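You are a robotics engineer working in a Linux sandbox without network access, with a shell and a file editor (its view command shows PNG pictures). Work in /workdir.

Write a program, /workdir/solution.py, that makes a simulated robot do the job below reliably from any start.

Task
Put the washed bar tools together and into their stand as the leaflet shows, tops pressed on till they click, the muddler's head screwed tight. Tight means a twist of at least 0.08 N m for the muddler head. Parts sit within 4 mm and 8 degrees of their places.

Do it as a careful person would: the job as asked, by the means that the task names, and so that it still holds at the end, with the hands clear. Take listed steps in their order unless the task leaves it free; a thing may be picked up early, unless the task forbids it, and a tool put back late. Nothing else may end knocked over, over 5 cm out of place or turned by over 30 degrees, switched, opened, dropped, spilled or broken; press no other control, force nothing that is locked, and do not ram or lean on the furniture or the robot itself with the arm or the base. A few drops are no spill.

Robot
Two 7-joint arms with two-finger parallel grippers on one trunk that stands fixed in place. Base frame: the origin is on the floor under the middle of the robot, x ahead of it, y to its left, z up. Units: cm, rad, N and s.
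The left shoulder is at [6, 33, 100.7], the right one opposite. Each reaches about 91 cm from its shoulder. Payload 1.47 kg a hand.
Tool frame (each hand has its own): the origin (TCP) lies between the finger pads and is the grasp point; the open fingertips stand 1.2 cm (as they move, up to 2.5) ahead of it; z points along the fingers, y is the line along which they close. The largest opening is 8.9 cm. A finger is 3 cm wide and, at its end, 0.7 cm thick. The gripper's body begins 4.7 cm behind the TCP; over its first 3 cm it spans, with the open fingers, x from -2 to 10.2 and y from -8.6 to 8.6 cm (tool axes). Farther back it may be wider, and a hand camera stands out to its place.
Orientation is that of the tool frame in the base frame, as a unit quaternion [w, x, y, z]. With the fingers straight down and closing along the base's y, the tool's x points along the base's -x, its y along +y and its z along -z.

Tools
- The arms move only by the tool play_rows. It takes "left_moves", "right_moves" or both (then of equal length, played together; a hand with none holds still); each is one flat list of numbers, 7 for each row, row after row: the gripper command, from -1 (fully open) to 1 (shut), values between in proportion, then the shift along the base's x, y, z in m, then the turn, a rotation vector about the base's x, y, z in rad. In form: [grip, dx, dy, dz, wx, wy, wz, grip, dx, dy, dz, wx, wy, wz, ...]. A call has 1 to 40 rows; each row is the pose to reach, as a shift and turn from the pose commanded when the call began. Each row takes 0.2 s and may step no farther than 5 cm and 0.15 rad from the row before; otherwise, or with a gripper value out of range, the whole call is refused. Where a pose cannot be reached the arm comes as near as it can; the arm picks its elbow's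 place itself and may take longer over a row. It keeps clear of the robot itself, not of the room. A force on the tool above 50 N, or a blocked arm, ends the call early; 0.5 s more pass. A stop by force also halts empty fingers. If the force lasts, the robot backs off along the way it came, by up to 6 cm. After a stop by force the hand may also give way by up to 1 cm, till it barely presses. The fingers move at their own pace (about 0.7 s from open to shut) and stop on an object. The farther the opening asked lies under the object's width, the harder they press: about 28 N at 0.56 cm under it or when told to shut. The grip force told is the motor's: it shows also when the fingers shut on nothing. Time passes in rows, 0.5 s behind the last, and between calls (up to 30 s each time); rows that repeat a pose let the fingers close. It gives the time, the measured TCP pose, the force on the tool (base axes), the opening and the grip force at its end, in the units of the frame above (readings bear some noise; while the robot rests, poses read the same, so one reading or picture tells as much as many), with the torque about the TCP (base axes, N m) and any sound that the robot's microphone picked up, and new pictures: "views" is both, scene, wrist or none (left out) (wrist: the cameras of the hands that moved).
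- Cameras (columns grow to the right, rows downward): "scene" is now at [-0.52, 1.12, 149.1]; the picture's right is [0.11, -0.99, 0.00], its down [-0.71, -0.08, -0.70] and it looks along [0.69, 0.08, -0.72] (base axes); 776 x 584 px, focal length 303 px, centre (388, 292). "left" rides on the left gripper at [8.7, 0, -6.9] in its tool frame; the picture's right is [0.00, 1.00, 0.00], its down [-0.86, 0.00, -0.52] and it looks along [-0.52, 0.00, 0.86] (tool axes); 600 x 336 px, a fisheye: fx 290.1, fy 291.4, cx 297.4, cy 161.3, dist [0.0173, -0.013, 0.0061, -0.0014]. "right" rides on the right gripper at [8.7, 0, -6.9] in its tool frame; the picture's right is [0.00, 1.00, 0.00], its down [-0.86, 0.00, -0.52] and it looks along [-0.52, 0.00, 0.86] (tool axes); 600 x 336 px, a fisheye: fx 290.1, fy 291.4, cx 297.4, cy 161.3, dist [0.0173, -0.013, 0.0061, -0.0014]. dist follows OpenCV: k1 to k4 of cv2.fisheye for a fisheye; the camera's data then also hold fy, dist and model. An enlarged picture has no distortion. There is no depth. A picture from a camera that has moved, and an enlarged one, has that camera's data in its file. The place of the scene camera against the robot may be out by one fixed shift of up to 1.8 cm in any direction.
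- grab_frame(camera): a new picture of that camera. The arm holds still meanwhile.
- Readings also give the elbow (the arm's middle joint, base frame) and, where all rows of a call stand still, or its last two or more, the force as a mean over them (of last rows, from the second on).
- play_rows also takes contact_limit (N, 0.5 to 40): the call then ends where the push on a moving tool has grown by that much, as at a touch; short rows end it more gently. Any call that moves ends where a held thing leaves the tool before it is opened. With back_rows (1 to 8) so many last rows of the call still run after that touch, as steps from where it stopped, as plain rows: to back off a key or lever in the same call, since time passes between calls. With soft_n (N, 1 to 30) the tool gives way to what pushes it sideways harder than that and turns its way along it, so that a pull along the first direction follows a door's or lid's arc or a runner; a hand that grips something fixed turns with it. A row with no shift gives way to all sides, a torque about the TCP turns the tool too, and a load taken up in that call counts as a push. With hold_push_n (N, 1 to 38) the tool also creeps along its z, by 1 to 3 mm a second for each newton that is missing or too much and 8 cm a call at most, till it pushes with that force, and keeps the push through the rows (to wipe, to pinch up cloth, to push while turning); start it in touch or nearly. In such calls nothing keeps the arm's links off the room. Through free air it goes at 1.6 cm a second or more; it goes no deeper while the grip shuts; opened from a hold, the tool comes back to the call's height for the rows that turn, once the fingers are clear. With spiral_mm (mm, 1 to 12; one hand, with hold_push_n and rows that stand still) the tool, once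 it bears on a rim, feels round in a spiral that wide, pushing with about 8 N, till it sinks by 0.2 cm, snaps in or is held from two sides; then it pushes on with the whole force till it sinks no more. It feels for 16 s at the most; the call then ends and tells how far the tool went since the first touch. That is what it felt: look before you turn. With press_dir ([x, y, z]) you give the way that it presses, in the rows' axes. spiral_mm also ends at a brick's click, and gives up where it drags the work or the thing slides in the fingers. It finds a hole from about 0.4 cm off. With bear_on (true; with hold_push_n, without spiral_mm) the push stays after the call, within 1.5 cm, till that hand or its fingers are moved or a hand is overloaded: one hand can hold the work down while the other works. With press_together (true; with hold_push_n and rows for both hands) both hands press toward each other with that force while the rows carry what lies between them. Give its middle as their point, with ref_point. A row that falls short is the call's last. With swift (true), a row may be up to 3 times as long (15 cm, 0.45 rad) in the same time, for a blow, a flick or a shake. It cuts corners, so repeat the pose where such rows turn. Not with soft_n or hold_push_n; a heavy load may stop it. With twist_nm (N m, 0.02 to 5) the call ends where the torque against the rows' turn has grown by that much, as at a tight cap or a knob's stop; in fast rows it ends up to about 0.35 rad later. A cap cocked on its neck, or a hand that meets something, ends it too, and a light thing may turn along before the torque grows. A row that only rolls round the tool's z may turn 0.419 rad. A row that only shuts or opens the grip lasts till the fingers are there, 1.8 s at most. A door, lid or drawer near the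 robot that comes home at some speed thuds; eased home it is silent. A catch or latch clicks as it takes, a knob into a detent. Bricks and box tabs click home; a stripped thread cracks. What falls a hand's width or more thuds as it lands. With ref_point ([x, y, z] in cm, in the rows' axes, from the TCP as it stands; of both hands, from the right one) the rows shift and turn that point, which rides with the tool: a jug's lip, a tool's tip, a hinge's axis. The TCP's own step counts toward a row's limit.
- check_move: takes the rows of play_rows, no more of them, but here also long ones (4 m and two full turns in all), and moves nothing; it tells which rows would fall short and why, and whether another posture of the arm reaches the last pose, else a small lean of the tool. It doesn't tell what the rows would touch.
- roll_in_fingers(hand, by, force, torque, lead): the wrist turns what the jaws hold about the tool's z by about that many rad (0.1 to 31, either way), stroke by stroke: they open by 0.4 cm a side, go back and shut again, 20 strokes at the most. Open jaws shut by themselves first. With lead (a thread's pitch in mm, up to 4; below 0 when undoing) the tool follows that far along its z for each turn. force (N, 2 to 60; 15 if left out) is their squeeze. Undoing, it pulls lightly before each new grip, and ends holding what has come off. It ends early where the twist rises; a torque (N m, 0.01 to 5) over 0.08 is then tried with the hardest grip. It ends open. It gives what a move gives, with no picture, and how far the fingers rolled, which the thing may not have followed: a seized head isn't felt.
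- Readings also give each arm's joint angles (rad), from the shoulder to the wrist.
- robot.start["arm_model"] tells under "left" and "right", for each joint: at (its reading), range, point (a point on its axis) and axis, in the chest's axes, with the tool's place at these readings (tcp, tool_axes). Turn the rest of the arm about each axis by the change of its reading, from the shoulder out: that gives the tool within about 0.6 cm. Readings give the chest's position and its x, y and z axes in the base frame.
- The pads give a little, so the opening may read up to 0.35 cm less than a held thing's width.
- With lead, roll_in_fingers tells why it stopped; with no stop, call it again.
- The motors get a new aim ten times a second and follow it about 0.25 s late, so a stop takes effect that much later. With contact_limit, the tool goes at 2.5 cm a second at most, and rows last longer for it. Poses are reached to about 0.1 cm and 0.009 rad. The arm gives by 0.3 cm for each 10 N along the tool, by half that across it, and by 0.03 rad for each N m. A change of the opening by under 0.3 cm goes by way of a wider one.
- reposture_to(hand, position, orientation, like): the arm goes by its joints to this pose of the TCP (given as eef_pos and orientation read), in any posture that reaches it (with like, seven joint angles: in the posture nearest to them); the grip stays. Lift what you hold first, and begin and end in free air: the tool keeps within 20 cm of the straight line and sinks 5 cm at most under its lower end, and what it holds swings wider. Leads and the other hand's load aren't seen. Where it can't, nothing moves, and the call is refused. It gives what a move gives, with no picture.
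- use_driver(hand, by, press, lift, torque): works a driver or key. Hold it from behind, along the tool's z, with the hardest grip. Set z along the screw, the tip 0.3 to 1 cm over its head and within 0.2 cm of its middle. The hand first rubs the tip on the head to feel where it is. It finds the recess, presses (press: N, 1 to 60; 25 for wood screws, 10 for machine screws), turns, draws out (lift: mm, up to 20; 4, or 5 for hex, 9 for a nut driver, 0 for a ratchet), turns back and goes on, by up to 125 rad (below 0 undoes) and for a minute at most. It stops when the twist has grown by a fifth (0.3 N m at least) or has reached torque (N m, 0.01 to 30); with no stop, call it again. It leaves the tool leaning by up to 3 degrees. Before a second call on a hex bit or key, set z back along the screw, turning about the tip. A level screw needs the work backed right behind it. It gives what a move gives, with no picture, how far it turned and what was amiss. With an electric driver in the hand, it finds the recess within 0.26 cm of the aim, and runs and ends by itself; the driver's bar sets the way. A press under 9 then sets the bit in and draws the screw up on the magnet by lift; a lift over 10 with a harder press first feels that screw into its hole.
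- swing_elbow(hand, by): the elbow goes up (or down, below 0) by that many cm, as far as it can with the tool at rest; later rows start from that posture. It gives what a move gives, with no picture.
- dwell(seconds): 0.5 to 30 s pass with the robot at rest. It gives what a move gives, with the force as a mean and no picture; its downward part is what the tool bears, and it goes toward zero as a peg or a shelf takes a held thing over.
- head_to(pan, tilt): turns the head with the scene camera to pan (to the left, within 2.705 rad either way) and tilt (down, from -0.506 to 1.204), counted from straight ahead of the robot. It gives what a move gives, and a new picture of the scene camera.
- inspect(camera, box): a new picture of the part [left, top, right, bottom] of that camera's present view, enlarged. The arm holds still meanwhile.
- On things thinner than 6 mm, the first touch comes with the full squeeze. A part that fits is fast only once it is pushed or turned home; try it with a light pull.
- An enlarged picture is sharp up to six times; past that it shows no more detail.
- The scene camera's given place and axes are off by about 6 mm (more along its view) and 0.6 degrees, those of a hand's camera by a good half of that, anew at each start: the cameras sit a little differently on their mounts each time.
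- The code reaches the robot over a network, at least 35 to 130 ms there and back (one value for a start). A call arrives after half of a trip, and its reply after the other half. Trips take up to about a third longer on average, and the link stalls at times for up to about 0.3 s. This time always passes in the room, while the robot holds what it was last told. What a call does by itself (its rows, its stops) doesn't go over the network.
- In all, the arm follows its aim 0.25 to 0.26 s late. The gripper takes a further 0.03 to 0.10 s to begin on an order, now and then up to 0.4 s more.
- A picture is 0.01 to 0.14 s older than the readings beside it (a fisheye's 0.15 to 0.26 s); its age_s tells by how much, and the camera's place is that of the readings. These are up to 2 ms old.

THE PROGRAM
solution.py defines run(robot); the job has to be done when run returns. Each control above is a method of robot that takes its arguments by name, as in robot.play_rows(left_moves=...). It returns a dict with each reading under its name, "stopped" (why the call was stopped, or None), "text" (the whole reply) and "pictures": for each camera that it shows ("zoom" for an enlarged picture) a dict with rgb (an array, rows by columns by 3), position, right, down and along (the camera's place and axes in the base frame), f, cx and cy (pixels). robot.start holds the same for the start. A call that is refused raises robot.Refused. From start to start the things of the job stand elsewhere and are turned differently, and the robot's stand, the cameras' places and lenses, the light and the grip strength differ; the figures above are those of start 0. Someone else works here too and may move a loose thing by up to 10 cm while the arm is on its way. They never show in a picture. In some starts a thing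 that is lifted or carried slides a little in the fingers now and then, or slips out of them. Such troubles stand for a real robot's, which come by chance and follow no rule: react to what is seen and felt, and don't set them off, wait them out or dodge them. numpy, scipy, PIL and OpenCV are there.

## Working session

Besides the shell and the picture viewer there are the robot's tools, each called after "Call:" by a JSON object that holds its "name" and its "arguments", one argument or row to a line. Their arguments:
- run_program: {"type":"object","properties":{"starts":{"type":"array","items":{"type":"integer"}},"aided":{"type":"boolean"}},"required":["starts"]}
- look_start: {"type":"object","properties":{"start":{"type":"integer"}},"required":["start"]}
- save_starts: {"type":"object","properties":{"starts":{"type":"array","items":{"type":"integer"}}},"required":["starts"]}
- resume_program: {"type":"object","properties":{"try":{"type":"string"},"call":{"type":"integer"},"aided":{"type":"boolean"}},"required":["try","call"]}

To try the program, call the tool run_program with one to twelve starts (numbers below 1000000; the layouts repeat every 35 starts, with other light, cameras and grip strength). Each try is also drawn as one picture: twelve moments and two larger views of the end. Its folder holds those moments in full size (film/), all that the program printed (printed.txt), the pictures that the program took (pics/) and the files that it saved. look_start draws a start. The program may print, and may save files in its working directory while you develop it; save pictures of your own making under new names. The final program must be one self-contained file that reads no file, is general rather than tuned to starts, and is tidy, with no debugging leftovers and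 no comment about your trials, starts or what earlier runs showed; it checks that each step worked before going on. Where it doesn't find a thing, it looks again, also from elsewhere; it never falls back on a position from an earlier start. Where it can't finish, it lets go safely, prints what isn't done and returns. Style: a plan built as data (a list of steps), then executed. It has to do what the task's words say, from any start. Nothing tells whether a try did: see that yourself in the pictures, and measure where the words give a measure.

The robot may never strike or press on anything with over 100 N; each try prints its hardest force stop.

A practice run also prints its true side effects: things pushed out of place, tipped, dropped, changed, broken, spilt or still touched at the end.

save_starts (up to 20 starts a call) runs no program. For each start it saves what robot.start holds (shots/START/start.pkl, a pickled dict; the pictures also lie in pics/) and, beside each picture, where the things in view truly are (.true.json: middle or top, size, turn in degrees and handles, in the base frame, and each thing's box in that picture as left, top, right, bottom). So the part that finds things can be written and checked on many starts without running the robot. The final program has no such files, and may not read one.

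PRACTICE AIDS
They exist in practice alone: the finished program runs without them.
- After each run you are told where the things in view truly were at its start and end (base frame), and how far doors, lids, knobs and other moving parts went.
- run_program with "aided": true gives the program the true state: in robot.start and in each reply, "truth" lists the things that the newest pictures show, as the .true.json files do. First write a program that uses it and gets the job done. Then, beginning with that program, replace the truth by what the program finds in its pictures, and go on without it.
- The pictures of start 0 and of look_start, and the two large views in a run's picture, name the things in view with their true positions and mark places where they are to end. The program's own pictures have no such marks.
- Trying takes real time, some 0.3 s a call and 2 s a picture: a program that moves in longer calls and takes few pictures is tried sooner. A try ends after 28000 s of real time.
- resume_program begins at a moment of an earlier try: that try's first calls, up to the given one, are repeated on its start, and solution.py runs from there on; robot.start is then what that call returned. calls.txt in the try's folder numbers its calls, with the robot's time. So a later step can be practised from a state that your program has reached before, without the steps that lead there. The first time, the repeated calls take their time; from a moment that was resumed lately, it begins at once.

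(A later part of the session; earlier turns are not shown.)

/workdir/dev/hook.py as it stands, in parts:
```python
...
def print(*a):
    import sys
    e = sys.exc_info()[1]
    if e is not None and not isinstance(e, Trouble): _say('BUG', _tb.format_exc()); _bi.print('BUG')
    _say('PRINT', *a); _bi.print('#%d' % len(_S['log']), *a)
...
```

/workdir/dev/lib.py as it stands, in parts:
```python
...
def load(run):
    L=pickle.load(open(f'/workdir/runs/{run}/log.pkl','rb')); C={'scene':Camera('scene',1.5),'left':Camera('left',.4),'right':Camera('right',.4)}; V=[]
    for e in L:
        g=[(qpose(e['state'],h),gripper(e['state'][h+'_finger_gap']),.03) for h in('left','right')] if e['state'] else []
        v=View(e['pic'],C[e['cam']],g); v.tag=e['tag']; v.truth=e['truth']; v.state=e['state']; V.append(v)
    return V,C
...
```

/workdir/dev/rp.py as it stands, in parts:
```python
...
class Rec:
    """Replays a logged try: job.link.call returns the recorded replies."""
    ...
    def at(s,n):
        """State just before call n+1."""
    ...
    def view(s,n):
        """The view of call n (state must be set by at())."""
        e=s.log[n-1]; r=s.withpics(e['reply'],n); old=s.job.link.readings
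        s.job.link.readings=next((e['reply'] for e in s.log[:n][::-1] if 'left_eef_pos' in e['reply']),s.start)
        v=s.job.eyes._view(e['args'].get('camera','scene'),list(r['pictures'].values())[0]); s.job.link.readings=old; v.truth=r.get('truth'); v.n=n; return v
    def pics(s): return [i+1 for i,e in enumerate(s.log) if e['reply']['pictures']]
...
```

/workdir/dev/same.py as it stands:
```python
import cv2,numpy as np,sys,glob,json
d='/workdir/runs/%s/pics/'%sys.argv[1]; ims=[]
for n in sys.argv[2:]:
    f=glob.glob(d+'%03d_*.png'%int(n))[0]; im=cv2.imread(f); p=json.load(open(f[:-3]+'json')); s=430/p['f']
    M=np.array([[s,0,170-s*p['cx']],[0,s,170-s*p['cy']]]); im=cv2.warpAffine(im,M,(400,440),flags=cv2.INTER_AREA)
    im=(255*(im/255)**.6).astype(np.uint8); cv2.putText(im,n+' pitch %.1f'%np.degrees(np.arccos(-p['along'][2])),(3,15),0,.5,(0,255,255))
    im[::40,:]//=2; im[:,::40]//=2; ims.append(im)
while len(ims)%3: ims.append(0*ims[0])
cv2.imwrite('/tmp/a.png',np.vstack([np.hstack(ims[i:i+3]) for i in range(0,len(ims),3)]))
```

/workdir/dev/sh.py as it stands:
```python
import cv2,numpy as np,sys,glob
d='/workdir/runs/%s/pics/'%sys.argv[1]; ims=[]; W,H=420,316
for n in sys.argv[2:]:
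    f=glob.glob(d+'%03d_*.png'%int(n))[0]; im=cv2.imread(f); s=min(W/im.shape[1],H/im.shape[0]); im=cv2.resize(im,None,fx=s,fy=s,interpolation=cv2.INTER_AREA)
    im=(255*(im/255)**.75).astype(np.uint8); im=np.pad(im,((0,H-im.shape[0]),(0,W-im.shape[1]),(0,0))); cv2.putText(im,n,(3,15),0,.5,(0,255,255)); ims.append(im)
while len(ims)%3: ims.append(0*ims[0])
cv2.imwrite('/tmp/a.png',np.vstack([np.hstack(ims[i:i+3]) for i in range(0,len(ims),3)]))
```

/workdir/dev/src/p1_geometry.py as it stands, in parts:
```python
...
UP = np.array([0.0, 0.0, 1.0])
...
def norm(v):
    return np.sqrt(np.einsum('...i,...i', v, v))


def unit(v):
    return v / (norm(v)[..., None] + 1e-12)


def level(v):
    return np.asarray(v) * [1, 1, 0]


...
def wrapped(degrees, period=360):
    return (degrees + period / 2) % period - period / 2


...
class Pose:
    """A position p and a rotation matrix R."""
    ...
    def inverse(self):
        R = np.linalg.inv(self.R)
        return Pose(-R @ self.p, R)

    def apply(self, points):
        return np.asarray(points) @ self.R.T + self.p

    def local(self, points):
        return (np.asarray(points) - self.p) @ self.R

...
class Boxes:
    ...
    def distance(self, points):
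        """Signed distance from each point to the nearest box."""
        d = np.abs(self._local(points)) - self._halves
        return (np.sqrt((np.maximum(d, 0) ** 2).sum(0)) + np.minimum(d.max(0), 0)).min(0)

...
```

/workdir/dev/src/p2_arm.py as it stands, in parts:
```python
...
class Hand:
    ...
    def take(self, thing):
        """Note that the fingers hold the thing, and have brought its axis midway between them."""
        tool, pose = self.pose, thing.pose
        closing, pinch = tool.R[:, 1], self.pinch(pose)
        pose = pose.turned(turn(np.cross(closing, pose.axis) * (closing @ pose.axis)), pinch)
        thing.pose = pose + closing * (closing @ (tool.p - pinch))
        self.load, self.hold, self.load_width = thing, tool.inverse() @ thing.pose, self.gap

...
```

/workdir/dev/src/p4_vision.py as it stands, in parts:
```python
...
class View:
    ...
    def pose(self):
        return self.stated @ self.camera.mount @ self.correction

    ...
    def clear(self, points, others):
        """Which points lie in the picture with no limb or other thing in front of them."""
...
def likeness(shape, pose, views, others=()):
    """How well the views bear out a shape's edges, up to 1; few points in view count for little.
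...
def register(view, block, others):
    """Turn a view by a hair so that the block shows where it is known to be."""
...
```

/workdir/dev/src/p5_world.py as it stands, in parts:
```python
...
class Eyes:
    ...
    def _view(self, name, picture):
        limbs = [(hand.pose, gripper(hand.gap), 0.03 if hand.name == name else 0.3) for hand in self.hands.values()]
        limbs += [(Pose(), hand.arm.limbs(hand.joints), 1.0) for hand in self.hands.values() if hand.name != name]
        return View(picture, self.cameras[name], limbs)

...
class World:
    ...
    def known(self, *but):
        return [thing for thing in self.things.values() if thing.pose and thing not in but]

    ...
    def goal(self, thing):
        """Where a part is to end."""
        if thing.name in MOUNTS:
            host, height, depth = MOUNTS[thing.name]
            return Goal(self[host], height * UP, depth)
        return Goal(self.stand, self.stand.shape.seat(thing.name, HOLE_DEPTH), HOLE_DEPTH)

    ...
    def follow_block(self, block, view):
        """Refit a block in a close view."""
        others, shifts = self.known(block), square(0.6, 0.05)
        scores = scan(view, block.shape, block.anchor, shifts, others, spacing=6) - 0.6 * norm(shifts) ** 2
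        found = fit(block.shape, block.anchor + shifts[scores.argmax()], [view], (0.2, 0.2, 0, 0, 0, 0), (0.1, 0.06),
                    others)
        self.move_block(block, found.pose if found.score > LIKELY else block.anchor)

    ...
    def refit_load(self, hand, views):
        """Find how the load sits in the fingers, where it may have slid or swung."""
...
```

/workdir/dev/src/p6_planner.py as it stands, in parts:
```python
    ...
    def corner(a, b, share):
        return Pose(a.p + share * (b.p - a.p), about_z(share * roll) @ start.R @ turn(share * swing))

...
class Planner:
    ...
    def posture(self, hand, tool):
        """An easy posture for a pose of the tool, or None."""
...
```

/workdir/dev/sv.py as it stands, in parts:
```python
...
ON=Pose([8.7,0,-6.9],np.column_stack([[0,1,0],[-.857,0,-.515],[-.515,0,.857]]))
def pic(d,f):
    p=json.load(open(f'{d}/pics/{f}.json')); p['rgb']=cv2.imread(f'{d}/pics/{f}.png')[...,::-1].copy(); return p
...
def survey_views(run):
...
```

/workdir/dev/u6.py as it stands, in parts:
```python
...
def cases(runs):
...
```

```bash
cd /workdir; grep -h -E "in hand (julep)|lower julep" runs/02[01]*/trace.txt | cut -c1-190
```

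```text
#267 t484 in hand julep [62.16 -8.21 86.36] tilt 0.5 yaw -0 moved [-0.07  0.06  0.  ] score 0.93 n4 TRUE d[-0.13  0.05 -0.05] yaw 0.0 {'tilt': 0}
#272 t494 lower julep True short 0.02 off [ 0.05 -0.04] (10s)
#271 t437 in hand julep [77.12 -3.03 86.49] tilt 0.4 yaw -0 moved [-0.03  0.08  0.  ] score 0.85 n4 TRUE d[-0.08 -0.08 -0.02] yaw 0.0 {'tilt': 0}
#278 t448 lower julep True short -0.01 off [ 0.05 -0.02] (11s)
#238 t434 in hand julep [77.24 -8.14 86.53] tilt 0.3 yaw -0 moved [-0.05  0.05  0.  ] score 0.91 n4 TRUE d[0.02 0.13 0.02] yaw 0.0 {'tilt': 0}
#243 t445 lower julep True short 0.01 off [-0.01 -0.09] (10s)
#195 t375 in hand julep [72.17 6.73 86.47] tilt 0.2 yaw -0 moved [-0.01  0.05  0.  ] score 0.84 n4 TRUE d[-0.01  0.04 -0.04] yaw 0.0 {'tilt': 0}
#202 t386 lower julep True short -0.00 off [0.02 0.01] (10s)
#202 t374 in hand julep [72.27 11.81 86.53] tilt 0.4 yaw 0 moved [-0.03 -0.03  0.  ] score 0.79 n94 TRUE d[0.02 0.01 0.02] yaw 0.0 {'tilt': 1}
#209 t387 lower julep False short 3.11 off [0.05 0.01] (3s)
#214 t392 in hand julep [72.34 11.68 86.42] tilt 0.2 yaw 0 moved [ 0.08 -0.1   0.  ] score 0.85 n40 TRUE d[0.03 0.   0.01] yaw 0.0 {'tilt': 0}
#218 t404 lower julep True short 0.02 off [-0.07  0.  ] (10s)
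#245 t429 in hand julep [77.06 -3.09 86.39] tilt 0.3 yaw -0 moved [0.01 0.09 0.  ] score 0.84 n4 TRUE d[-0.02 -0.02 -0.02] yaw 0.0 {'tilt': 0}
#249 t438 lower julep True short 0.01 off [0.01 0.06] (9s)
#218 t384 in hand julep [67.23 6.82 86.49] tilt 0.2 yaw 0 moved [-0.02 -0.06  0.  ] score 0.82 n94 TRUE d[ 0.03  0.09 -0.02] yaw 0.0 {'tilt': 0}
#222 t399 lower julep True short 0.01 off [-0.07 -0.12] (9s)
#234 t404 in hand julep [62.16 6.75 86.42] tilt 0.4 yaw -0 moved [-0.   -0.02  0.  ] score 0.85 n94 TRUE d[-0.02  0.09  0.01] yaw 0.0 {'tilt': 0}
#238 t418 lower julep True short -0.02 off [-0.01  0.02] (10s)
#203 t370 in hand julep [67.37 1.75 86.45] tilt 1.1 yaw 0 moved [-0.04 -0.13 -0.  ] score 0.85 n4 TRUE d[0.16 0.15 0.04] yaw -1.0 {'tilt': 0}
#210 t382 lower julep True short 0.01 off [-0.06  0.05] (11s)
#219 t398 in hand julep [72.11 -8.18 86.42] tilt 0.6 yaw -0 moved [-0.01  0.07  0.  ] score 0.98 n4 TRUE d[-0.05 -0.04  0.01] yaw -4.0 {'tilt': 0}
#223 t407 lower julep True short 0.02 off [ 0.01 -0.02] (10s)
#246 t396 in hand julep [61.87 6.79 84.10] tilt 3.1 yaw -0 moved [-0.37 -0.05 -2.29] score 0.82 n94 TRUE d[ 0.03  0.09 -2.32] yaw 0.0 {'tilt': 0}
#317 t584 in hand julep [61.49 -17.32 85.60] tilt 0.3 yaw -184 moved [ 0.04 -0.04 -0.58] score 0.91 n40 TRUE d[ 0.06 -0.04 -0.01] yaw -3.0 {'tilt': 0}
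#322 t595 lower julep True short 0.03 off [0.1 0. ] (5s)
#348 t646 in hand julep [61.85 6.80 84.13] tilt 2.7 yaw -180 moved [-0.36  0.01 -2.26] score 0.85 n94 TRUE d[-0.02  0.04 -2.29] yaw 0.0 {'tilt': 0}
#243 t389 in hand julep [67.21 6.73 86.40] tilt 0.4 yaw -1 moved [ 0.02 -0.05  0.  ] score 0.81 n94 TRUE d[-0.01 -0.02 -0.01] yaw 0.0 {'tilt': 0}
#247 t396 lower julep False short 3.11 off [0.01 0.03] (1s)
#252 t401 in hand julep [67.09 6.84 86.42] tilt 0.6 yaw -0 moved [-0.03  0.05  0.  ] score 0.85 n4 TRUE d[-0.07 -0.03  0.01] yaw 0.0 {'tilt': 1}
#255 t408 lower julep True short -0.02 off [0.08 0.04] (4s)
#235 t388 in hand julep [72.29 6.83 86.45] tilt 0.1 yaw -0 moved [-0.02  0.01  0.  ] score 0.85 n4 TRUE d[ 0.1   0.13 -0.06] yaw 0.0 {'tilt': 0}
#242 t399 lower julep True short -0.00 off [-0.11 -0.08] (4s)
#238 t386 in hand julep [67.33 -3.07 86.40] tilt 0.4 yaw -0 moved [0.05 0.03 0.  ] score 0.89 n4 TRUE d[ 0.09 -0.   -0.01] yaw -1.0 {'tilt': 0}
#245 t396 lower julep True short 0.00 off [ 0.01 -0.02] (4s)
#233 t383 in hand julep [77.16 -3.25 86.50] tilt 0.2 yaw -0 moved [-0.05  0.06  0.  ] score 0.91 n4 TRUE d[-0.06 -0.05 -0.01] yaw 0.0 {'tilt': 0}
#238 t392 lower julep True short 0.01 off [-0.08  0.07] (4s)
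#200 t364 in hand julep [77.23 6.77 86.48] tilt 0.3 yaw -1 moved [-0.  0.  0.] score 0.93 n4 TRUE d[ 0.03 -0.06 -0.03] yaw -3.0 {'tilt': 1}
#206 t375 lower julep True short -0.00 off [ 0.01 -0.02] (5s)
#205 t348 in hand julep [72.17 1.81 86.44] tilt 0.4 yaw -0 moved [-0.03 -0.03  0.  ] score 0.86 n4 TRUE d[ 0.02  0.02 -0.07] yaw 0.0 {'tilt': 0}
#210 t358 lower julep True short -0.03 off [ 0.05 -0.04] (4s)
#206 t354 in hand julep [67.28 1.79 86.45] tilt 0.1 yaw 0 moved [0.03 0.01 0.  ] score 0.98 n4 TRUE d[-0.01 -0.1  -0.06] yaw 0.0 {'tilt': 0}
#212 t364 lower julep True short -0.01 off [-0.01 -0.06] (4s)
#208 t365 in hand julep [77.19 6.80 86.45] tilt 0.4 yaw -0 moved [0.01 0.02 0.  ] score 0.91 n4 TRUE d[ 0.02 -0.03  0.04] yaw -1.0 {'tilt': 0}
#211 t373 lower julep True short 0.02 off [0.13 0.05] (5s)
#215 t380 in hand julep [67.12 1.84 86.39] tilt 0.3 yaw 0 moved [-0.    0.02 -0.  ] score 0.99 n4 TRUE d[-0.01 -0.07 -0.02] yaw 0.0 {'tilt': 0}
#222 t391 lower julep True short 0.00 off [0.03 0.01] (4s)
```

```bash
cd /workdir; python3 - <<'E'
import re,glob
for f in sorted(glob.glob('runs/0[12]*/trace.txt')):
    for l in open(f):
        m=re.search(r'in hand (.*?) \[.*moved \[(.*?)\]',l)
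        if m:
            v=[float(x) for x in m[2].split()]
            if abs(v[2])>0.3 and f[5:8] not in('016','017','018'): print(f[5:-10],l.strip()[:175])
E
cd dev; python3 sh.py 024_start60 206 217 218 229 230 235 236 245 248;  python3 - <<'E'
import cv2; cv2.imwrite('/tmp/b.png',cv2.imread('/tmp/a.png'))
E
python3 same.py 024_start60 217 229 235
```

```text
012_start6 #221 t310 in hand pick 1 [59.98 -0.30 85.31] tilt 1.3 yaw 19 moved [ 0.   -0.01  0.34] score 0.73 n1 TRUE d[0.06 0.06 0.31] yaw 19.0 {'tilt': 1}
012_start6 #291 t404 in hand pick 2 [59.96 -3.83 84.54] tilt 0.7 yaw -38 moved [-0.02 -0.   -0.42] score 0.56 n7 TRUE d[-0.02 -0.08 -0.46] yaw -37.0 {'tilt': 0}
013_start5 #416 t646 in hand large thimble [54.48 9.69 80.56] tilt 3.4 yaw 8 moved [ 0.18 -0.14 -0.59] score 0.64 n8 TRUE d[-0.18  0.12  0.56] yaw 200.0 {'tilt': 1}
013_start5 #608 t810 in hand large thimble [54.24 1.20 80.58] tilt 1.8 yaw 8 moved [-0.09  0.03 -0.4 ] score 0.77 n2 TRUE d[-0.   -0.04  0.08] yaw 200.0 {'tilt': 1}
013_start9 #465 t738 in hand large thimble [53.21 11.64 80.56] tilt 0.9 yaw 8 moved [-0.21  0.01 -0.76] score 0.64 n8 TRUE d[-0.03 -0.12  0.56] yaw 80.0 {'tilt': 1}
013_start9 #624 t1018 in hand small thimble [60.56 9.86 84.31] tilt 2.2 yaw 49 moved [ 0.05  0.17 -0.72] score 0.72 n8 TRUE d[0.03 0.07 0.21] yaw 45.0 {'tilt': 1}
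013_start9 #996 t1473 in hand pick 4 [60.19 -19.25 85.19] tilt 19.8 yaw -214 moved [0.   0.13 0.39] score 0.64 n8 TRUE d[-0.01 -0.01  0.22] yaw 142.0 {'tilt': 1}
013_start9 #1842 t3127 in hand pick 4 [59.82 -6.54 86.69] tilt 42.5 yaw -142 moved [0.17 0.1  1.72] score 0.51 n44 TRUE d[0.07 0.09 0.5 ] yaw 217.0 {'tilt': 2}
013_start9 #1854 t3144 in hand pick 4 [59.69 -6.76 87.78] tilt 77.5 yaw -169 moved [ 0.09 -0.1   2.77] score 0.55 n8 TRUE d[ 0.07  0.2  -1.74] yaw 215.0 {'tilt': 7}
015_start11 #641 t942 in hand small thimble [60.50 14.87 84.66] tilt 2.2 yaw -266 moved [ 0.12  0.07 -0.32] score 0.89 n2 TRUE d[ 0.06  0.17 -0.34] yaw 71.0 {'tilt': 2}
015_start11 #664 t964 in hand small thimble [60.36 14.63 85.41] tilt 2.5 yaw -266 moved [-0.06 -0.15  0.39] score 0.75 n20 TRUE d[0.09 0.14 0.01] yaw 71.0 {'tilt': 6}
015_start16 #232 t362 in hand stirrer 1 [66.84 -4.99 83.87] tilt 1.6 yaw -0 moved [-0.44 -0.06 -1.55] score 0.75 n20 TRUE d[-0.11  0.01 -0.08] yaw 4.0 {'tilt': 1}
015_start16 #576 t889 in hand small thimble [55.41 4.82 84.70] tilt 1.3 yaw -251 moved [-0.02  0.04 -0.36] score 0.90 n2 TRUE d[-0.01  0.06 -0.41] yaw 110.0 {'tilt': 0}
015_start17 #326 t501 in hand reamer [56.20 -20.34 85.22] tilt 1.0 yaw 24 moved [0.07 0.19 0.32] score 0.61 n20 TRUE d[-0.02  0.05  0.32] yaw 124.0 {'tilt': 1}
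019_start10 #230 t421 in hand stirrer 1 [77.23 0.14 85.42] tilt 0.7 yaw -0 moved [-0.03  0.05 -1.03] score 0.66 n20 TRUE d[-0.19  0.07  0.07] yaw 7.0 {'tilt': 1}
019_start17 #1458 t2031 in hand julep [62.09 -8.24 85.10] tilt 1.4 yaw -180 moved [-0.01  0.05 -1.39] score 0.84 n20 TRUE d[-0.03 -0.11 -0.02] yaw 180.0 {'tilt': 1}
019_start37 #204 t359 in hand reamer [50.77 -28.16 82.94] tilt 2.8 yaw 3 moved [-0.44  0.1   0.49] score 0.62 n20 TRUE d[-0.14 -0.06  0.43] yaw -10.0 {'tilt': 1}
019_start37 #650 t1156 in hand pick 2 [59.96 0.96 86.72] tilt 0.7 yaw -70 moved [ 0.11 -0.09  0.31] score 0.79 n2 TRUE d[-0.07  0.02  0.32] yaw -70.0 {'tilt': 1}
019_start43 #282 t482 in hand reamer [61.21 -10.22 86.75] tilt 1.4 yaw -7 moved [-0.01  0.19  0.33] score 0.59 n20 TRUE d[0.07 0.03 0.35] yaw 58.0 {'tilt': 1}
020_start39 #202 t344 in hand reamer [55.31 -39.72 83.21] tilt 7.6 yaw -1 moved [-0.88  0.55  0.73] score 0.42 n47 TRUE d[-0.25  0.21  0.66] yaw 189.0 {'tilt': 1}
020_start42 #82 t154 in hand body [74.25 -0.86 86.80] tilt 2.8 yaw -96 moved [-0.43  0.02  0.4 ] score 0.67 n20 TRUE d[0.09 0.03 0.1 ] yaw 90.0 {'tilt': 5}
020_start42 #365 t673 in hand bottle [70.40 -8.08 84.54] tilt 5.4 yaw 5 moved [-0.86  0.03 -1.91] score 0.64 n20 TRUE d[-0.36  0.05 -1.98] yaw 29.0 {'tilt': 0}
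020_start42 #370 t679 in hand bottle [72.57 -8.30 85.61] tilt 7.6 yaw 5 moved [ 1.25 -0.12 -0.8 ] score 0.58 n20 TRUE d[ 0.54  0.03 -2.83] yaw 29.0 {'tilt': 5}
020_start42 #375 t685 in hand bottle [71.37 -8.22 87.10] tilt 0.0 yaw 6 moved [ 0.01 -0.01  0.67] score 0.40 n47 TRUE d[ 0.17 -0.02 -2.2 ] yaw 30.0 {'tilt': 2}
020_start49 #174 t304 in hand stirrer 2 [67.75 -5.40 86.03] tilt 2.3 yaw -3 moved [ 0.45 -0.08 -0.4 ] score 0.84 n40 TRUE d[ 0.18 -0.03 -0.43] yaw -1.0 {'tilt': 0}
020_start49 #179 t310 in hand stirrer 2 [66.93 -5.33 86.78] tilt 1.8 yaw -1 moved [-0.36  0.09  0.38] score 0.82 n40 TRUE d[-0.02 -0.09 -0.07] yaw 2.0 {'tilt': 2}
020_start50 #540 t983 in hand small thimble [50.47 9.88 85.90] tilt 1.5 yaw 48 moved [ 0.03  0.09 -0.54] score 0.83 n20 TRUE d[ 0.02  0.14 -0.3 ] yaw 94.0 {'tilt': 1}
021_start50 #71 t118 in hand body [59.80 14.09 85.63] tilt 2.3 yaw 78 moved [ 0.2   0.04 -0.78] score 0.80 n20 TRUE d[ 0.21  0.03 -0.07] yaw 71.0 {'tilt': 2}
021_start50 #246 t396 in hand julep [61.87 6.79 84.10] tilt 3.1 yaw -0 moved [-0.37 -0.05 -2.29] score 0.82 n94 TRUE d[ 0.03  0.09 -2.32] yaw 0.0 {'tilt': 0}
021_start50 #317 t584 in hand julep [61.49 -17.32 85.60] tilt 0.3 yaw -184 moved [ 0.04 -0.04 -0.58] score 0.91 n40 TRUE d[ 0.06 -0.04 -0.01] yaw -3.0 {'tilt': 0}
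021_start50 #348 t646 in hand julep [61.85 6.80 84.13] tilt 2.7 yaw -180 moved [-0.36  0.01 -2.26] score 0.85 n94 TRUE d[-0.02  0.04 -2.29] yaw 0.0 {'tilt': 0}
021_start50 #728 t1330 in hand small thimble [50.59 9.85 85.92] tilt 1.2 yaw 48 moved [ 0.09  0.04 -0.45] score 0.84 n20 TRUE d[ 0.08  0.11 -0.28] yaw 88.0 {'tilt': 1}
021_start86 #569 t986 in hand small thimble [55.36 4.88 85.32] tilt 0.5 yaw -251 moved [-0.01  0.06 -1.05] score 0.96 n20 TRUE d[-0.02 -0.   -1.08] yaw 115.0 {'tilt': 0}
```

View /tmp/b.png

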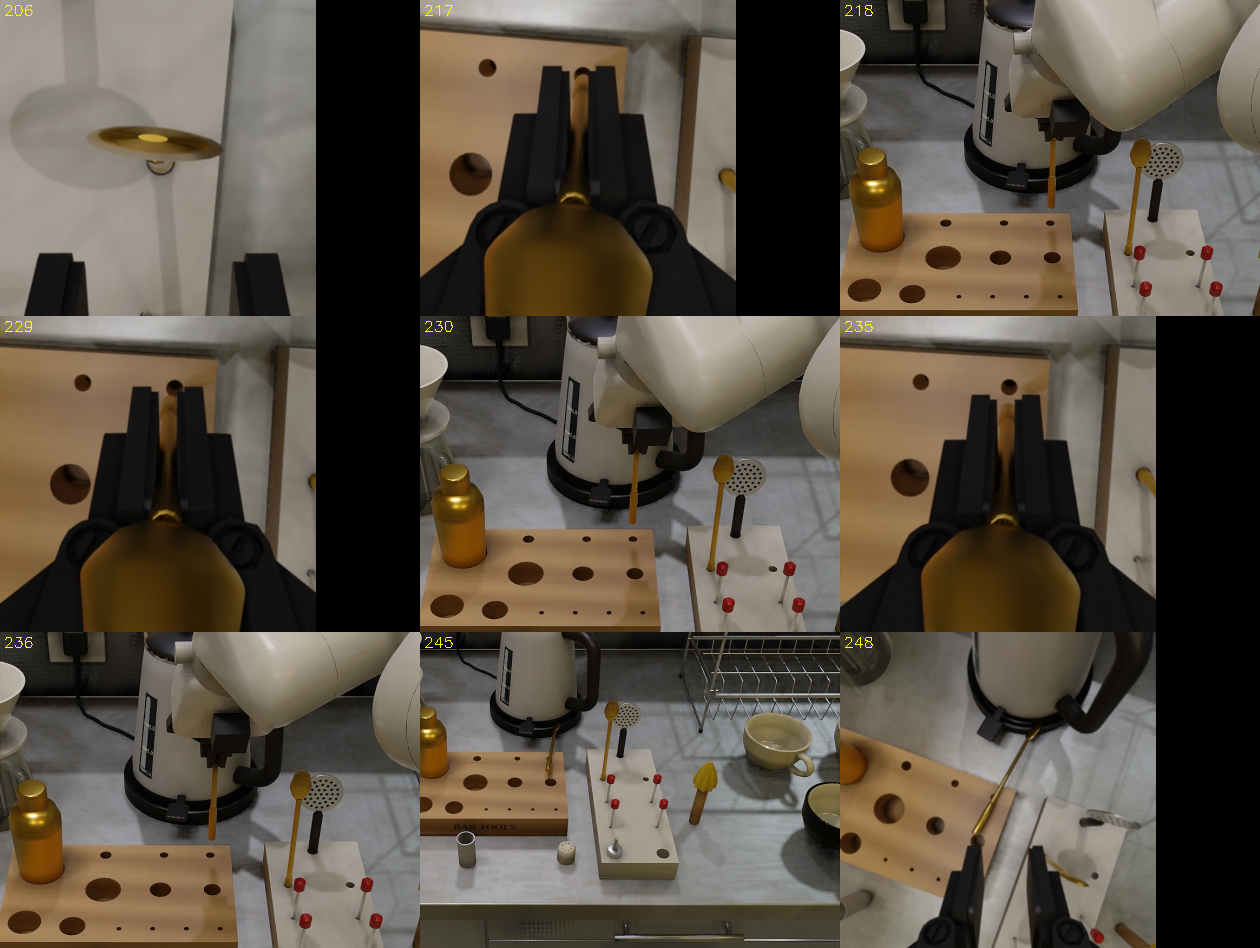

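View /tmp/a.png

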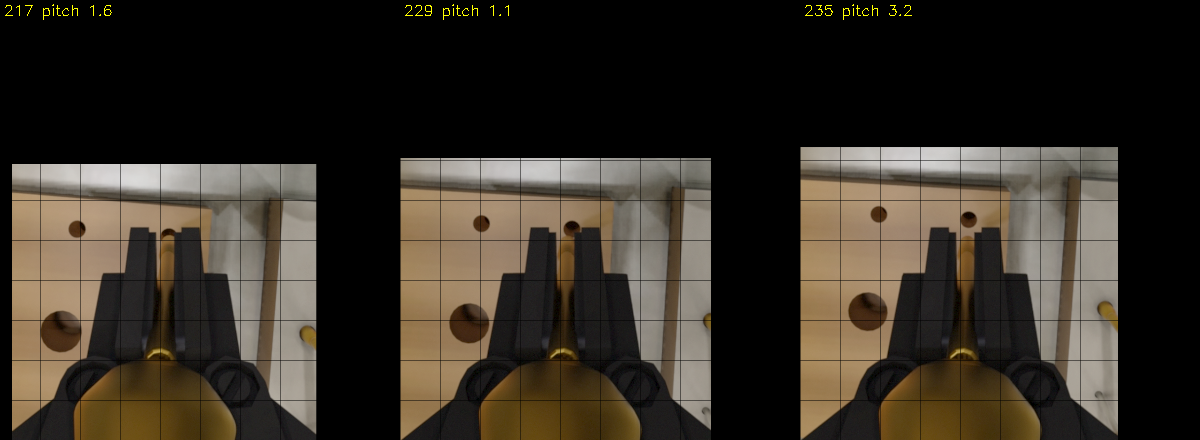

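```bash
cd /workdir/dev; cat > held.py <<'E'
# recorded in-hand cases: held.py builds held.pkl; cases() restores them
from rp import *
import sv,json,re
def hooked(run):
    R=Rec(run)
    if not R.file: return
    first={}
    for n in R.pics():
        e=R.log[n-1]
        if e['name']=='inspect' and e['args']['camera']!='scene' and n<len(R.log) and R.log[n]['name']=='inspect':
            h=e['args']['camera']; l=e['snap']['hands'][h][0]
            if l:
                k=n-1
                while R.log[k-1]['snap']['hands'][h][0]==l: k-=1
                yield dict(run=run,n=n,hand=h,name=l,hook=True,first=R.log[k]['snap']['hands'][h][1],nth=first.setdefault(k,[]).append(n) or len(first[k]))
def plain(run):
    d='/workdir/runs/'+run; w,wide,halves,above,close,C=sv.survey_views(run)
    F=sorted({f[:-4] for f in os.listdir(d+'/pics') if f.endswith('png')},key=lambda f:int(f.split('_')[0])); hand=None; cur=None
    for a,b in zip(F[20:],F[21:]):
        if 'zoom' not in a: hand=a.split('_')[1]; cur=None; continue
        pa,pb=(json.load(open(f'{d}/pics/{f}.json')) for f in (a,b))
        if pa['position'][2]>140 or pb['position'][2]<140 or int(b.split('_')[0])-int(a.split('_')[0])!=1: continue
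        u,_,vt=np.linalg.svd(np.column_stack([pa['right'],pa['down'],pa['along']])); tool=Pose(pa['position'],u@vt)@sv.ON.inverse()
        if cur and norm(tool.p-cur[2].p)<2.2:
            cur[3]+=1; yield dict(cur[1],pics=(a,b),tool=(tool.p,tool.R),nth=cur[3]); continue
        for name in ('stirrer 2','julep','stirrer 1'):
            t=w[name]; nom=w.goal(t).pose+5.6*UP; corner=tool.apply([-1.5,0,2.5])
            if abs(tool.local(nom.p)[1])<.35 and norm(level(corner-nom.p))<1.2 and min(abs(corner[2]-nom.p[2]-h) for h in ((9.4,8) if name!='julep' else (3.8,)))<.3:
                hold=tool.inverse()@nom
                c=dict(run=run,n=a,hand=hand,name=name,hook=False,first=(hold.p,hold.R),stand=(w.stand.pose.p,w.stand.pose.R),mounts={k:(c.mount.p,c.mount.R) for k,c in C.items()},pics=(a,b),tool=(tool.p,tool.R),nth=1)
                cur=[name,c,tool,1]; yield c
_R={}
def restore(c):
    run=c['run'] if c['hook'] else '020_start50'
    if run not in _R: _R.clear(); _R[run]=Rec(run)
    R=_R[run]
    if c['hook']:
        j=R.at(c['n']); views=[R.view(c['n']),R.view(c['n']+1)]; w=j.world; h=j.hands[c['hand']=='right']
        T=[t for v in views for t in v.truth or [] if h.load.kind.split()[-1] in t['name']]
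        c['true']=min(T,key=lambda t:norm(np.array(t['centre'])-h.load.middle),default=None)
    else:
        j=R.at(445); w=j.world; j.link.readings=dict(j.link.readings); h=j.hands[c['hand']=='right']; tool=Pose(*c['tool'])
        for t in w.things.values(): t.pose=None
        w.stand.pose=Pose(*c['stand']); w.rack.pose=Pose([0,0,0])
        for n in ('body','top','cap','stirrer 2','julep'):
            if n==c['name']: break
            w[n].pose=w.goal(w[n]).pose
        for k,m in c['mounts'].items(): j.eyes.cameras[k].mount=Pose(*m)
        x,y,z,q=Rotation.from_matrix(tool.R).as_quat(); post=j.planner.posture(h,tool)
        j.link.readings.update({h.name+'_eef_pos':tool.p,h.name+'_orientation':[q,x,y,z],h.name+'_joint angles':post if post is not None else h.joints,h.name+'_finger_gap':1.1 if c['name']=='julep' else .5})
        views=[j.eyes._view(k,sv.pic('/workdir/runs/'+c['run'],f)) for k,f in zip((h.name,'scene'),c['pics'])]
        for v,f in zip(views,c['pics']): v.n=f.split('_')[0]
        h.load=w[c['name']]; c['true']=None; w.stand.anchor=w.stand.pose; h.load.pose=tool@Pose(*c['first']); w.follow_block(w.stand,views[0])
    h.hold=Pose(*c['first']); h.load.pose=h.pose@h.hold
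    if not c['hook']: h.take(h.load)
    h.first_hold=h.hold
    b=min((w.stand,w.rack),key=lambda b:b.shape.solid.distance(b.pose.local(h.load.pose.p[None]))[0]); register(views[1],b,w.known(b))
    return j,h,views
if __name__=='__main__':
    out=[]
    if sys.argv[1]=='0':
        for d in sorted(glob.glob('/workdir/runs/02[01]*'))+['/015_start16','/019_start10','/019_start17','/013_start5','/013_start9']:
            try: out+=list(hooked(d.split('/')[-1]))
            except Exception as e: print(d,e)
        for d in sorted(glob.glob('/workdir/runs/022*')):
            try: out+=list(plain(d.split('/')[-1]))
            except Exception as e: print(d,e)
    else:
        for d in sorted(glob.glob('/workdir/runs/024*')): out+=list(plain(d.split('/')[-1]))
    pickle.dump(out,open('held%s.pkl'%sys.argv[1],'wb'))
    import collections; print(collections.Counter(c['run'] for c in out))
E
export OMP_NUM_THREADS=1; time (python3 held.py 0 & python3 held.py 1; wait)
```

```text
Counter({'024_start30': 10, '024_start60': 5, '024_start34': 4, '024_start31': 3, '024_start32': 3, '024_start33': 3, '024_start55': 3, '024_start56': 3, '024_start64': 3, '024_start61': 2})
Counter({'021_start71': 24, '021_start74': 21, '021_start50': 20, '021_start73': 19, '021_start75': 19, '021_start72': 18, '021_start76': 18, '021_start78': 17, '021_start80': 17, '021_start86': 17, '022_start20': 4, '022_start29': 4, '022_start21': 3, '022_start22': 3, '022_start23': 3, '022_start24': 3, '022_start26': 3, '022_start27': 3, '022_start28': 3})
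real	0m55.352s
user	1m29.824s
sys	0m6.153s
```

```bash
cd /workdir/dev; cat > h1.py <<'E'
from held import *
C=[c for k in '01' for c in pickle.load(open('held%s.pkl'%k,'rb'))]
blade=sys.argv[2]=='b'
C=[c for c in C if (c['name'].split()[0] in('julep','stirrer'))==blade]
n=len(C)//2; C=C[:n] if sys.argv[1]=='0' else C[n:]
for c in C:
    j,h,views=restore(c); t=h.load; old=t.pose; t0=time.time(); o=j.world.known(t)
    j.world.refit_load(h,views); new=t.pose; top=t.shape.blade.origin[2]*UP if blade else t.shape.length*UP
    F=Pose(R=np.column_stack([unit(np.cross(h.pose.R[:,1],old.axis)),h.pose.R[:,1],old.axis]))
    f=lambda v:'[%5.2f %5.2f %5.2f]'%tuple(v)
    print('%-11s %-4s %-9s %d %s foot%s top%s spin %4.0f like %s -> %s'%(c['run'],str(c['n'])[:4],c['name'],c['nth'],h.name[0],f(F.local(new.p-old.p)),f(F.local(new.apply(top)-old.apply(top))),wrapped(new.yaw-old.yaw),*[' '.join('%.2f'%likeness(t.shape,p,[v],o) for v in views) for p in (old,new)]),
      c['true'] and 'T%s %3.0f'%(f(t.middle-c['true']['centre']),wrapped(new.yaw-c['true']['yaw']-90,180)) or '','%.0fs'%(time.time()-t0),flush=True)
E
export OMP_NUM_THREADS=1; time (python3 h1.py 0 b > /tmp/h0.txt & python3 h1.py 1 b > /tmp/h1.txt; wait); cat /tmp/h0.txt /tmp/h1.txt | sed 's/_start/_/' > /tmp/hb_old.txt; grep -v "^02[24]_2" /tmp/hb_old.txt
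```

```text
021_50 176  stirrer 2 1 r foot[-0.04 -0.07  0.00] top[-0.04 -0.00  0.00] spin   -1 like 0.58 0.92 -> 0.69 0.95 T[ 0.02  0.01 -0.03]  -1 0s
021_50 245  julep     1 r foot[ 0.03 -0.01  0.00] top[-0.01  0.01  0.00] spin   -0 like 0.66 0.00 -> 0.82 0.00 T[ 0.02  0.04 -0.02]  -0 0s
021_50 316  julep     1 r foot[ 0.05  0.03 -0.58] top[ 0.02 -0.02 -0.58] spin    2 like 0.27 0.29 -> 0.59 0.84 T[ 0.06 -0.04 -0.01]  -1 2s
021_50 347  julep     1 r foot[ 0.00  0.00  0.00] top[ 0.02  0.01  0.00] spin   -0 like 0.81 0.00 -> 0.85 0.00 T[ 0.01 -0.00 -0.02]  -0 0s
021_50 385  stirrer 1 1 r foot[-0.06 -0.03 -0.00] top[-0.05 -0.02 -0.00] spin    1 like 0.57 0.96 -> 0.74 0.95 T[ 0.13 -0.01 -0.03]   1 0s
021_71 211  stirrer 2 1 r foot[-0.02 -0.05 -0.00] top[-0.00 -0.00 -0.00] spin   -1 like 0.68 0.95 -> 0.71 0.93 T[ 0.01  0.05 -0.02]  -1 0s
021_71 242  julep     1 r foot[ 0.02  0.05  0.00] top[-0.02 -0.02  0.00] spin    0 like 0.69 0.71 -> 0.85 0.71 T[-0.01 -0.02 -0.01]  -1 0s
021_71 251  julep     2 r foot[ 0.01 -0.01  0.00] top[ 0.01  0.01  0.00] spin   -0 like 0.84 0.84 -> 0.86 0.84 T[-0.07 -0.03  0.01]  -0 0s
021_71 280  stirrer 1 1 r foot[-0.05 -0.05 -0.00] top[-0.02 -0.01 -0.00] spin   -0 like 0.66 0.95 -> 0.70 0.93 T[ 0.00  0.06  0.06]  -0 0s
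021_72 166  stirrer 2 1 r foot[-0.11  0.00  0.00] top[-0.01 -0.01  0.00] spin   -2 like 0.66 0.96 -> 0.71 0.94 T[ 0.09 -0.03  0.00]  -2 0s
021_72 234  julep     1 r foot[ 0.01 -0.02  0.00] top[ 0.02 -0.00  0.00] spin   -0 like 0.69 0.87 -> 0.82 0.88 T[ 0.10  0.13 -0.06]  -0 0s
021_72 267  stirrer 1 1 r foot[-0.13 -0.03  0.00] top[-0.01 -0.02 -0.00] spin    1 like 0.56 0.97 -> 0.57 0.94 T[ 0.13  0.02  0.02]   0 0s
021_73 172  stirrer 2 1 r foot[ 0.02  0.11 -0.00] top[-0.06  0.07 -0.00] spin    2 like 0.36 0.89 -> 0.55 0.93 T[ 0.10 -0.09 -0.02]   3 0s
021_73 237  julep     1 r foot[-0.06  0.02  0.00] top[-0.02  0.06  0.00] spin    0 like 0.07 0.81 -> 0.64 0.81 T[ 0.09 -0.00 -0.01]   1 0s
021_73 270  stirrer 1 1 r foot[-0.04 -0.00 -0.00] top[-0.03  0.13 -0.00] spin    1 like 0.39 0.91 -> 0.60 0.91 T[ 0.07 -0.04 -0.05]   2 0s
021_74 166  stirrer 2 1 r foot[-0.07  0.00 -0.00] top[-0.04 -0.02 -0.00] spin    1 like 0.64 0.95 -> 0.70 0.93 T[-0.09 -0.01 -0.04]   1 0s
021_74 232  julep     1 r foot[-0.01 -0.08  0.00] top[ 0.02 -0.03  0.00] spin   -0 like 0.31 0.75 -> 0.86 0.76 T[-0.06 -0.05 -0.01]  -0 0s
021_74 263  stirrer 1 1 r foot[-0.06 -0.07 -0.00] top[-0.02 -0.04 -0.00] spin    1 like 0.55 0.93 -> 0.72 0.89 T[-0.05  0.06  0.07]   1 0s
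021_75 164  stirrer 2 1 r foot[-0.01 -0.08 -0.00] top[-0.02  0.02 -0.00] spin   -2 like 0.67 0.93 -> 0.73 0.92 T[ 0.02  0.01  0.03]  -1 0s
021_75 199  julep     1 r foot[ 0.00 -0.00  0.00] top[ 0.02  0.01  0.00] spin   -0 like 0.29 0.89 -> 0.33 0.90 T[ 0.03 -0.06 -0.03]   2 0s
021_75 232  stirrer 1 1 r foot[-0.03 -0.04 -0.00] top[ 0.01 -0.03 -0.00] spin    0 like 0.69 0.93 -> 0.76 0.92 T[ 0.05  0.07 -0.06]  -0 0s
021_76 173  stirrer 2 1 r foot[-0.11  0.03  0.00] top[-0.06  0.02  0.00] spin    0 like 0.42 0.84 -> 0.64 0.81 T[ 0.05 -0.02  0.05]   0 2s
021_76 204  julep     1 r foot[ 0.04 -0.00  0.00] top[-0.03  0.04  0.00] spin   -0 like 0.14 0.85 -> 0.74 0.84 T[ 0.02  0.02 -0.07]  -0 0s
021_76 235  stirrer 1 1 r foot[-0.07  0.06  0.00] top[-0.01  0.04  0.00] spin    1 like 0.33 0.93 -> 0.58 0.93 T[ 0.03 -0.02 -0.04]   1 2s
021_78 173  stirrer 2 1 r foot[-0.01  0.03 -0.00] top[ 0.02  0.06 -0.00] spin   -1 like 0.56 0.93 -> 0.77 0.93 T[ 0.02 -0.07  0.01]  -1 0s
021_78 205  julep     1 r foot[-0.03  0.02  0.00] top[-0.03  0.03  0.00] spin    0 like 0.10 0.99 -> 0.73 0.98 T[-0.01 -0.10 -0.06]   0 0s
021_78 237  stirrer 1 1 r foot[-0.04  0.00 -0.00] top[-0.03  0.05 -0.00] spin    1 like 0.60 0.93 -> 0.73 0.94 T[ 0.02 -0.06  0.01]   1 0s
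021_80 174  stirrer 2 1 r foot[ 0.02  0.01  0.00] top[-0.04  0.08 -0.00] spin    0 like 0.47 0.92 -> 0.59 0.93 T[ 0.04 -0.08 -0.02]   1 0s
021_80 207  julep     1 r foot[-0.02 -0.01  0.00] top[ 0.02  0.07  0.00] spin   -0 like 0.18 0.79 -> 0.82 0.76 T[ 0.02 -0.03  0.04]   1 0s
021_80 236  stirrer 1 1 r foot[-0.07  0.02  0.00] top[-0.06  0.09  0.00] spin    1 like 0.33 0.94 -> 0.65 0.94 T[ 0.09 -0.02  0.03]   1 0s
021_86 184  stirrer 2 1 r foot[-0.00 -0.03 -0.00] top[-0.04  0.11 -0.00] spin    1 like 0.53 0.95 -> 0.51 0.95 T[-0.02 -0.08  0.04]   1 0s
021_86 214  julep     1 r foot[-0.01 -0.01 -0.00] top[ 0.02  0.03 -0.00] spin   -0 like 0.64 0.98 -> 0.80 0.98 T[-0.01 -0.07 -0.02]   0 0s
021_86 247  stirrer 1 1 r foot[-0.00  0.00 -0.00] top[-0.08  0.09 -0.00] spin    0 like 0.50 0.96 -> 0.56 0.95 T[-0.05 -0.07  0.01]   0 0s
024_30 186_ stirrer 2 1 r foot[-0.17  0.14 -0.00] top[-0.02  0.05 -0.00] spin   -0 like 0.25 0.94 -> 0.52 0.93  0s
024_30 222_ julep     1 r foot[-0.07  0.09  0.16] top[-0.04  0.08  0.16] spin    0 like 0.16 0.73 -> 0.70 0.71  1s
024_30 222_ julep     2 r foot[-0.03 -0.06  0.28] top[-0.01 -0.01  0.28] spin    0 like 0.29 0.39 -> 0.36 0.83  1s
024_30 222_ julep     3 r foot[ 0.14  0.08  0.32] top[-0.03 -0.02  0.32] spin   -0 like 0.23 0.44 -> 0.31 0.83  1s
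024_30 298_ julep     1 l foot[ 0.35 -0.07  0.40] top[-0.52  0.03  0.36] spin    1 like 0.22 0.00 -> 0.29 0.00  2s
024_30 298_ julep     2 l foot[ 0.74 -0.10 -0.00] top[-0.52 -0.00 -0.07] spin    2 like 0.22 0.00 -> 0.35 0.00  1s
024_30 298_ julep     3 l foot[ 0.02  0.17  0.34] top[-0.02  0.01  0.34] spin   -1 like 0.25 0.00 -> 0.41 0.00  2s
024_30 298_ julep     4 l foot[-0.25  0.27  0.00] top[-0.03  0.06 -0.00] spin   -0 like 0.23 0.00 -> 0.51 0.00  2s
024_30 298_ julep     5 l foot[-0.02  0.08  0.36] top[-0.02 -0.00  0.36] spin   -1 like 0.28 0.59 -> 0.43 0.50  2s
024_30 446_ stirrer 1 1 r foot[-0.02  0.16  0.00] top[ 0.02  0.04 -0.00] spin    2 like 0.32 0.85 -> 0.60 0.95  0s
024_31 200_ stirrer 2 1 r foot[-0.08 -0.02  0.00] top[-0.01 -0.02  0.00] spin   -1 like 0.51 0.94 -> 0.65 0.93  0s
024_31 270_ julep     1 r foot[ 0.14 -0.23 -0.00] top[ 0.02  0.01 -0.00] spin    0 like 0.13 0.80 -> 0.32 0.79  1s
024_31 304_ stirrer 1 1 r foot[-0.02 -0.01  0.14] top[-0.08 -0.01  0.14] spin   -1 like 0.55 0.85 -> 0.63 0.92  0s
024_32 191_ stirrer 2 1 r foot[-0.06  0.02  0.00] top[ 0.01 -0.01  0.00] spin   -0 like 0.54 0.94 -> 0.62 0.93  0s
024_32 262_ julep     1 r foot[-0.08 -0.06  0.00] top[-0.07 -0.02  0.00] spin   -0 like 0.26 0.77 -> 0.78 0.77  0s
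024_32 311_ stirrer 1 1 r foot[-0.08  0.00  0.00] top[ 0.00 -0.00  0.00] spin   -1 like 0.57 0.93 -> 0.62 0.93  0s
024_33 193_ stirrer 2 1 r foot[-0.15 -0.03  0.00] top[ 0.03 -0.01 -0.00] spin   -2 like 0.35 0.89 -> 0.63 0.95  0s
024_33 230_ julep     1 r foot[-0.08 -0.07 -0.00] top[-0.00 -0.04 -0.00] spin   -0 like 0.38 0.74 -> 0.87 0.80  1s
024_33 265_ stirrer 1 1 r foot[-0.09 -0.02 -0.08] top[ 0.03 -0.02 -0.08] spin   -0 like 0.40 0.95 -> 0.61 0.95  0s
024_34 215_ stirrer 2 1 r foot[-0.18 -0.03  0.00] top[ 0.02 -0.00 -0.00] spin   -1 like 0.56 0.86 -> 0.70 0.93  0s
024_34 248_ julep     1 r foot[ 0.08 -0.06  0.00] top[ 0.03 -0.04  0.00] spin   -0 like 0.04 0.72 -> 0.77 0.72  0s
024_34 283_ stirrer 1 1 r foot[-0.09 -0.01 -0.00] top[-0.02 -0.01 -0.00] spin    0 like 0.52 0.89 -> 0.64 0.90  0s
024_34 316_ stirrer 1 1 r foot[-0.03 -0.04  0.00] top[-0.00  0.02  0.00] spin    0 like 0.20 0.91 -> 0.24 0.92  0s
024_55 191_ stirrer 2 1 r foot[-0.00 -0.00 -0.00] top[ 0.00 -0.02 -0.00] spin   -1 like 0.40 0.93 -> 0.45 0.93  0s
024_55 228_ julep     1 r foot[ 0.06  0.00  0.00] top[ 0.00 -0.02  0.00] spin   -0 like 0.63 0.66 -> 0.80 0.66  0s
024_55 264_ stirrer 1 1 r foot[-0.08  0.00 -0.01] top[-0.19 -0.00 -0.01] spin   -0 like 0.50 0.93 -> 0.38 0.94  0s
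024_56 201_ stirrer 2 1 r foot[-0.13 -0.05  0.00] top[ 0.04 -0.04 -0.00] spin   -2 like 0.38 0.90 -> 0.68 0.95  0s
024_56 234_ julep     1 r foot[-0.06 -0.09 -0.06] top[ 0.05 -0.04 -0.06] spin    0 like 0.14 0.78 -> 0.90 0.81  0s
024_56 271_ stirrer 1 1 r foot[ 0.10 -0.09  0.00] top[-0.02 -0.04  0.00] spin    2 like 0.18 0.92 -> 0.50 0.91  0s
024_60 217_ stirrer 2 1 r foot[ 0.08  0.07 -0.00] top[ 0.12 -0.14 -0.00] spin    5 like 0.32 0.91 -> 0.65 0.94  1s
024_60 217_ stirrer 2 2 r foot[ 0.04 -0.02 -0.00] top[ 0.00 -0.04 -0.00] spin   -0 like 0.38 0.91 -> 0.59 0.92  0s
024_60 217_ stirrer 2 3 r foot[ 0.05 -0.02 -0.00] top[ 0.02 -0.04 -0.00] spin   -1 like 0.40 0.92 -> 0.68 0.93  0s
024_60 338_ julep     1 r foot[ 0.06 -0.04 -0.66] top[ 0.07 -0.09 -0.66] spin    0 like 0.02 0.22 -> 0.33 0.85  1s
024_60 369_ stirrer 1 1 r foot[ 0.06 -0.03 -0.00] top[ 0.01 -0.04 -0.00] spin    1 like 0.39 0.91 -> 0.54 0.92  0s
024_61 234_ julep     1 r foot[-0.07 -0.01  0.00] top[-0.03  0.01  0.00] spin   -0 like 0.42 0.86 -> 0.86 0.87  0s
024_61 270_ stirrer 1 1 r foot[-0.09 -0.04  0.00] top[-0.07 -0.00  0.00] spin    0 like 0.49 0.96 -> 0.70 0.97  0s
024_64 220_ stirrer 2 1 r foot[-0.28  0.10 -0.39] top[ 0.14  0.01 -0.39] spin   -3 like 0.41 0.81 -> 0.45 0.94  1s
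024_64 255_ julep     1 r foot[-0.07  0.03  0.04] top[-0.01  0.06  0.04] spin   -0 like 0.05 0.47 -> 0.81 0.60  1s
024_64 287_ stirrer 1 1 r foot[-0.13  0.05  0.00] top[-0.03  0.02  0.00] spin    1 like 0.25 0.00 -> 0.55 0.00  3s
real	0m36.267s
user	0m58.627s
sys	0m0.710s
```

```bash
cd /workdir/dev; cat > h2.py <<'E'
from held import *
C=[c for k in '01' for c in pickle.load(open('held%s.pkl'%k,'rb'))]
ims=[]
for a in sys.argv[1:]:
    r,n,k=a.split(':'); c=[c for c in C if c['run'].replace('_start','_')==r and str(c['n']).startswith(n) and c['nth']==int(k)][0]
    j,h,views=restore(c); t=h.load; o=j.world.known(t); ims+=[sup(v,t,o,310,1.1) for v in views]
    j.world.refit_load(h,views); ims+=[sup(v,t,o,310,1.1) for v in views]
cv2.imwrite('/tmp/a.png',np.vstack([np.hstack(ims[i:i+4]) for i in range(0,len(ims),4)])[...,::-1])
E
python3 h2.py 024_30:298:1 024_30:222:2 024_60:338:1 024_31:270:1
```

```text
(no output)
```

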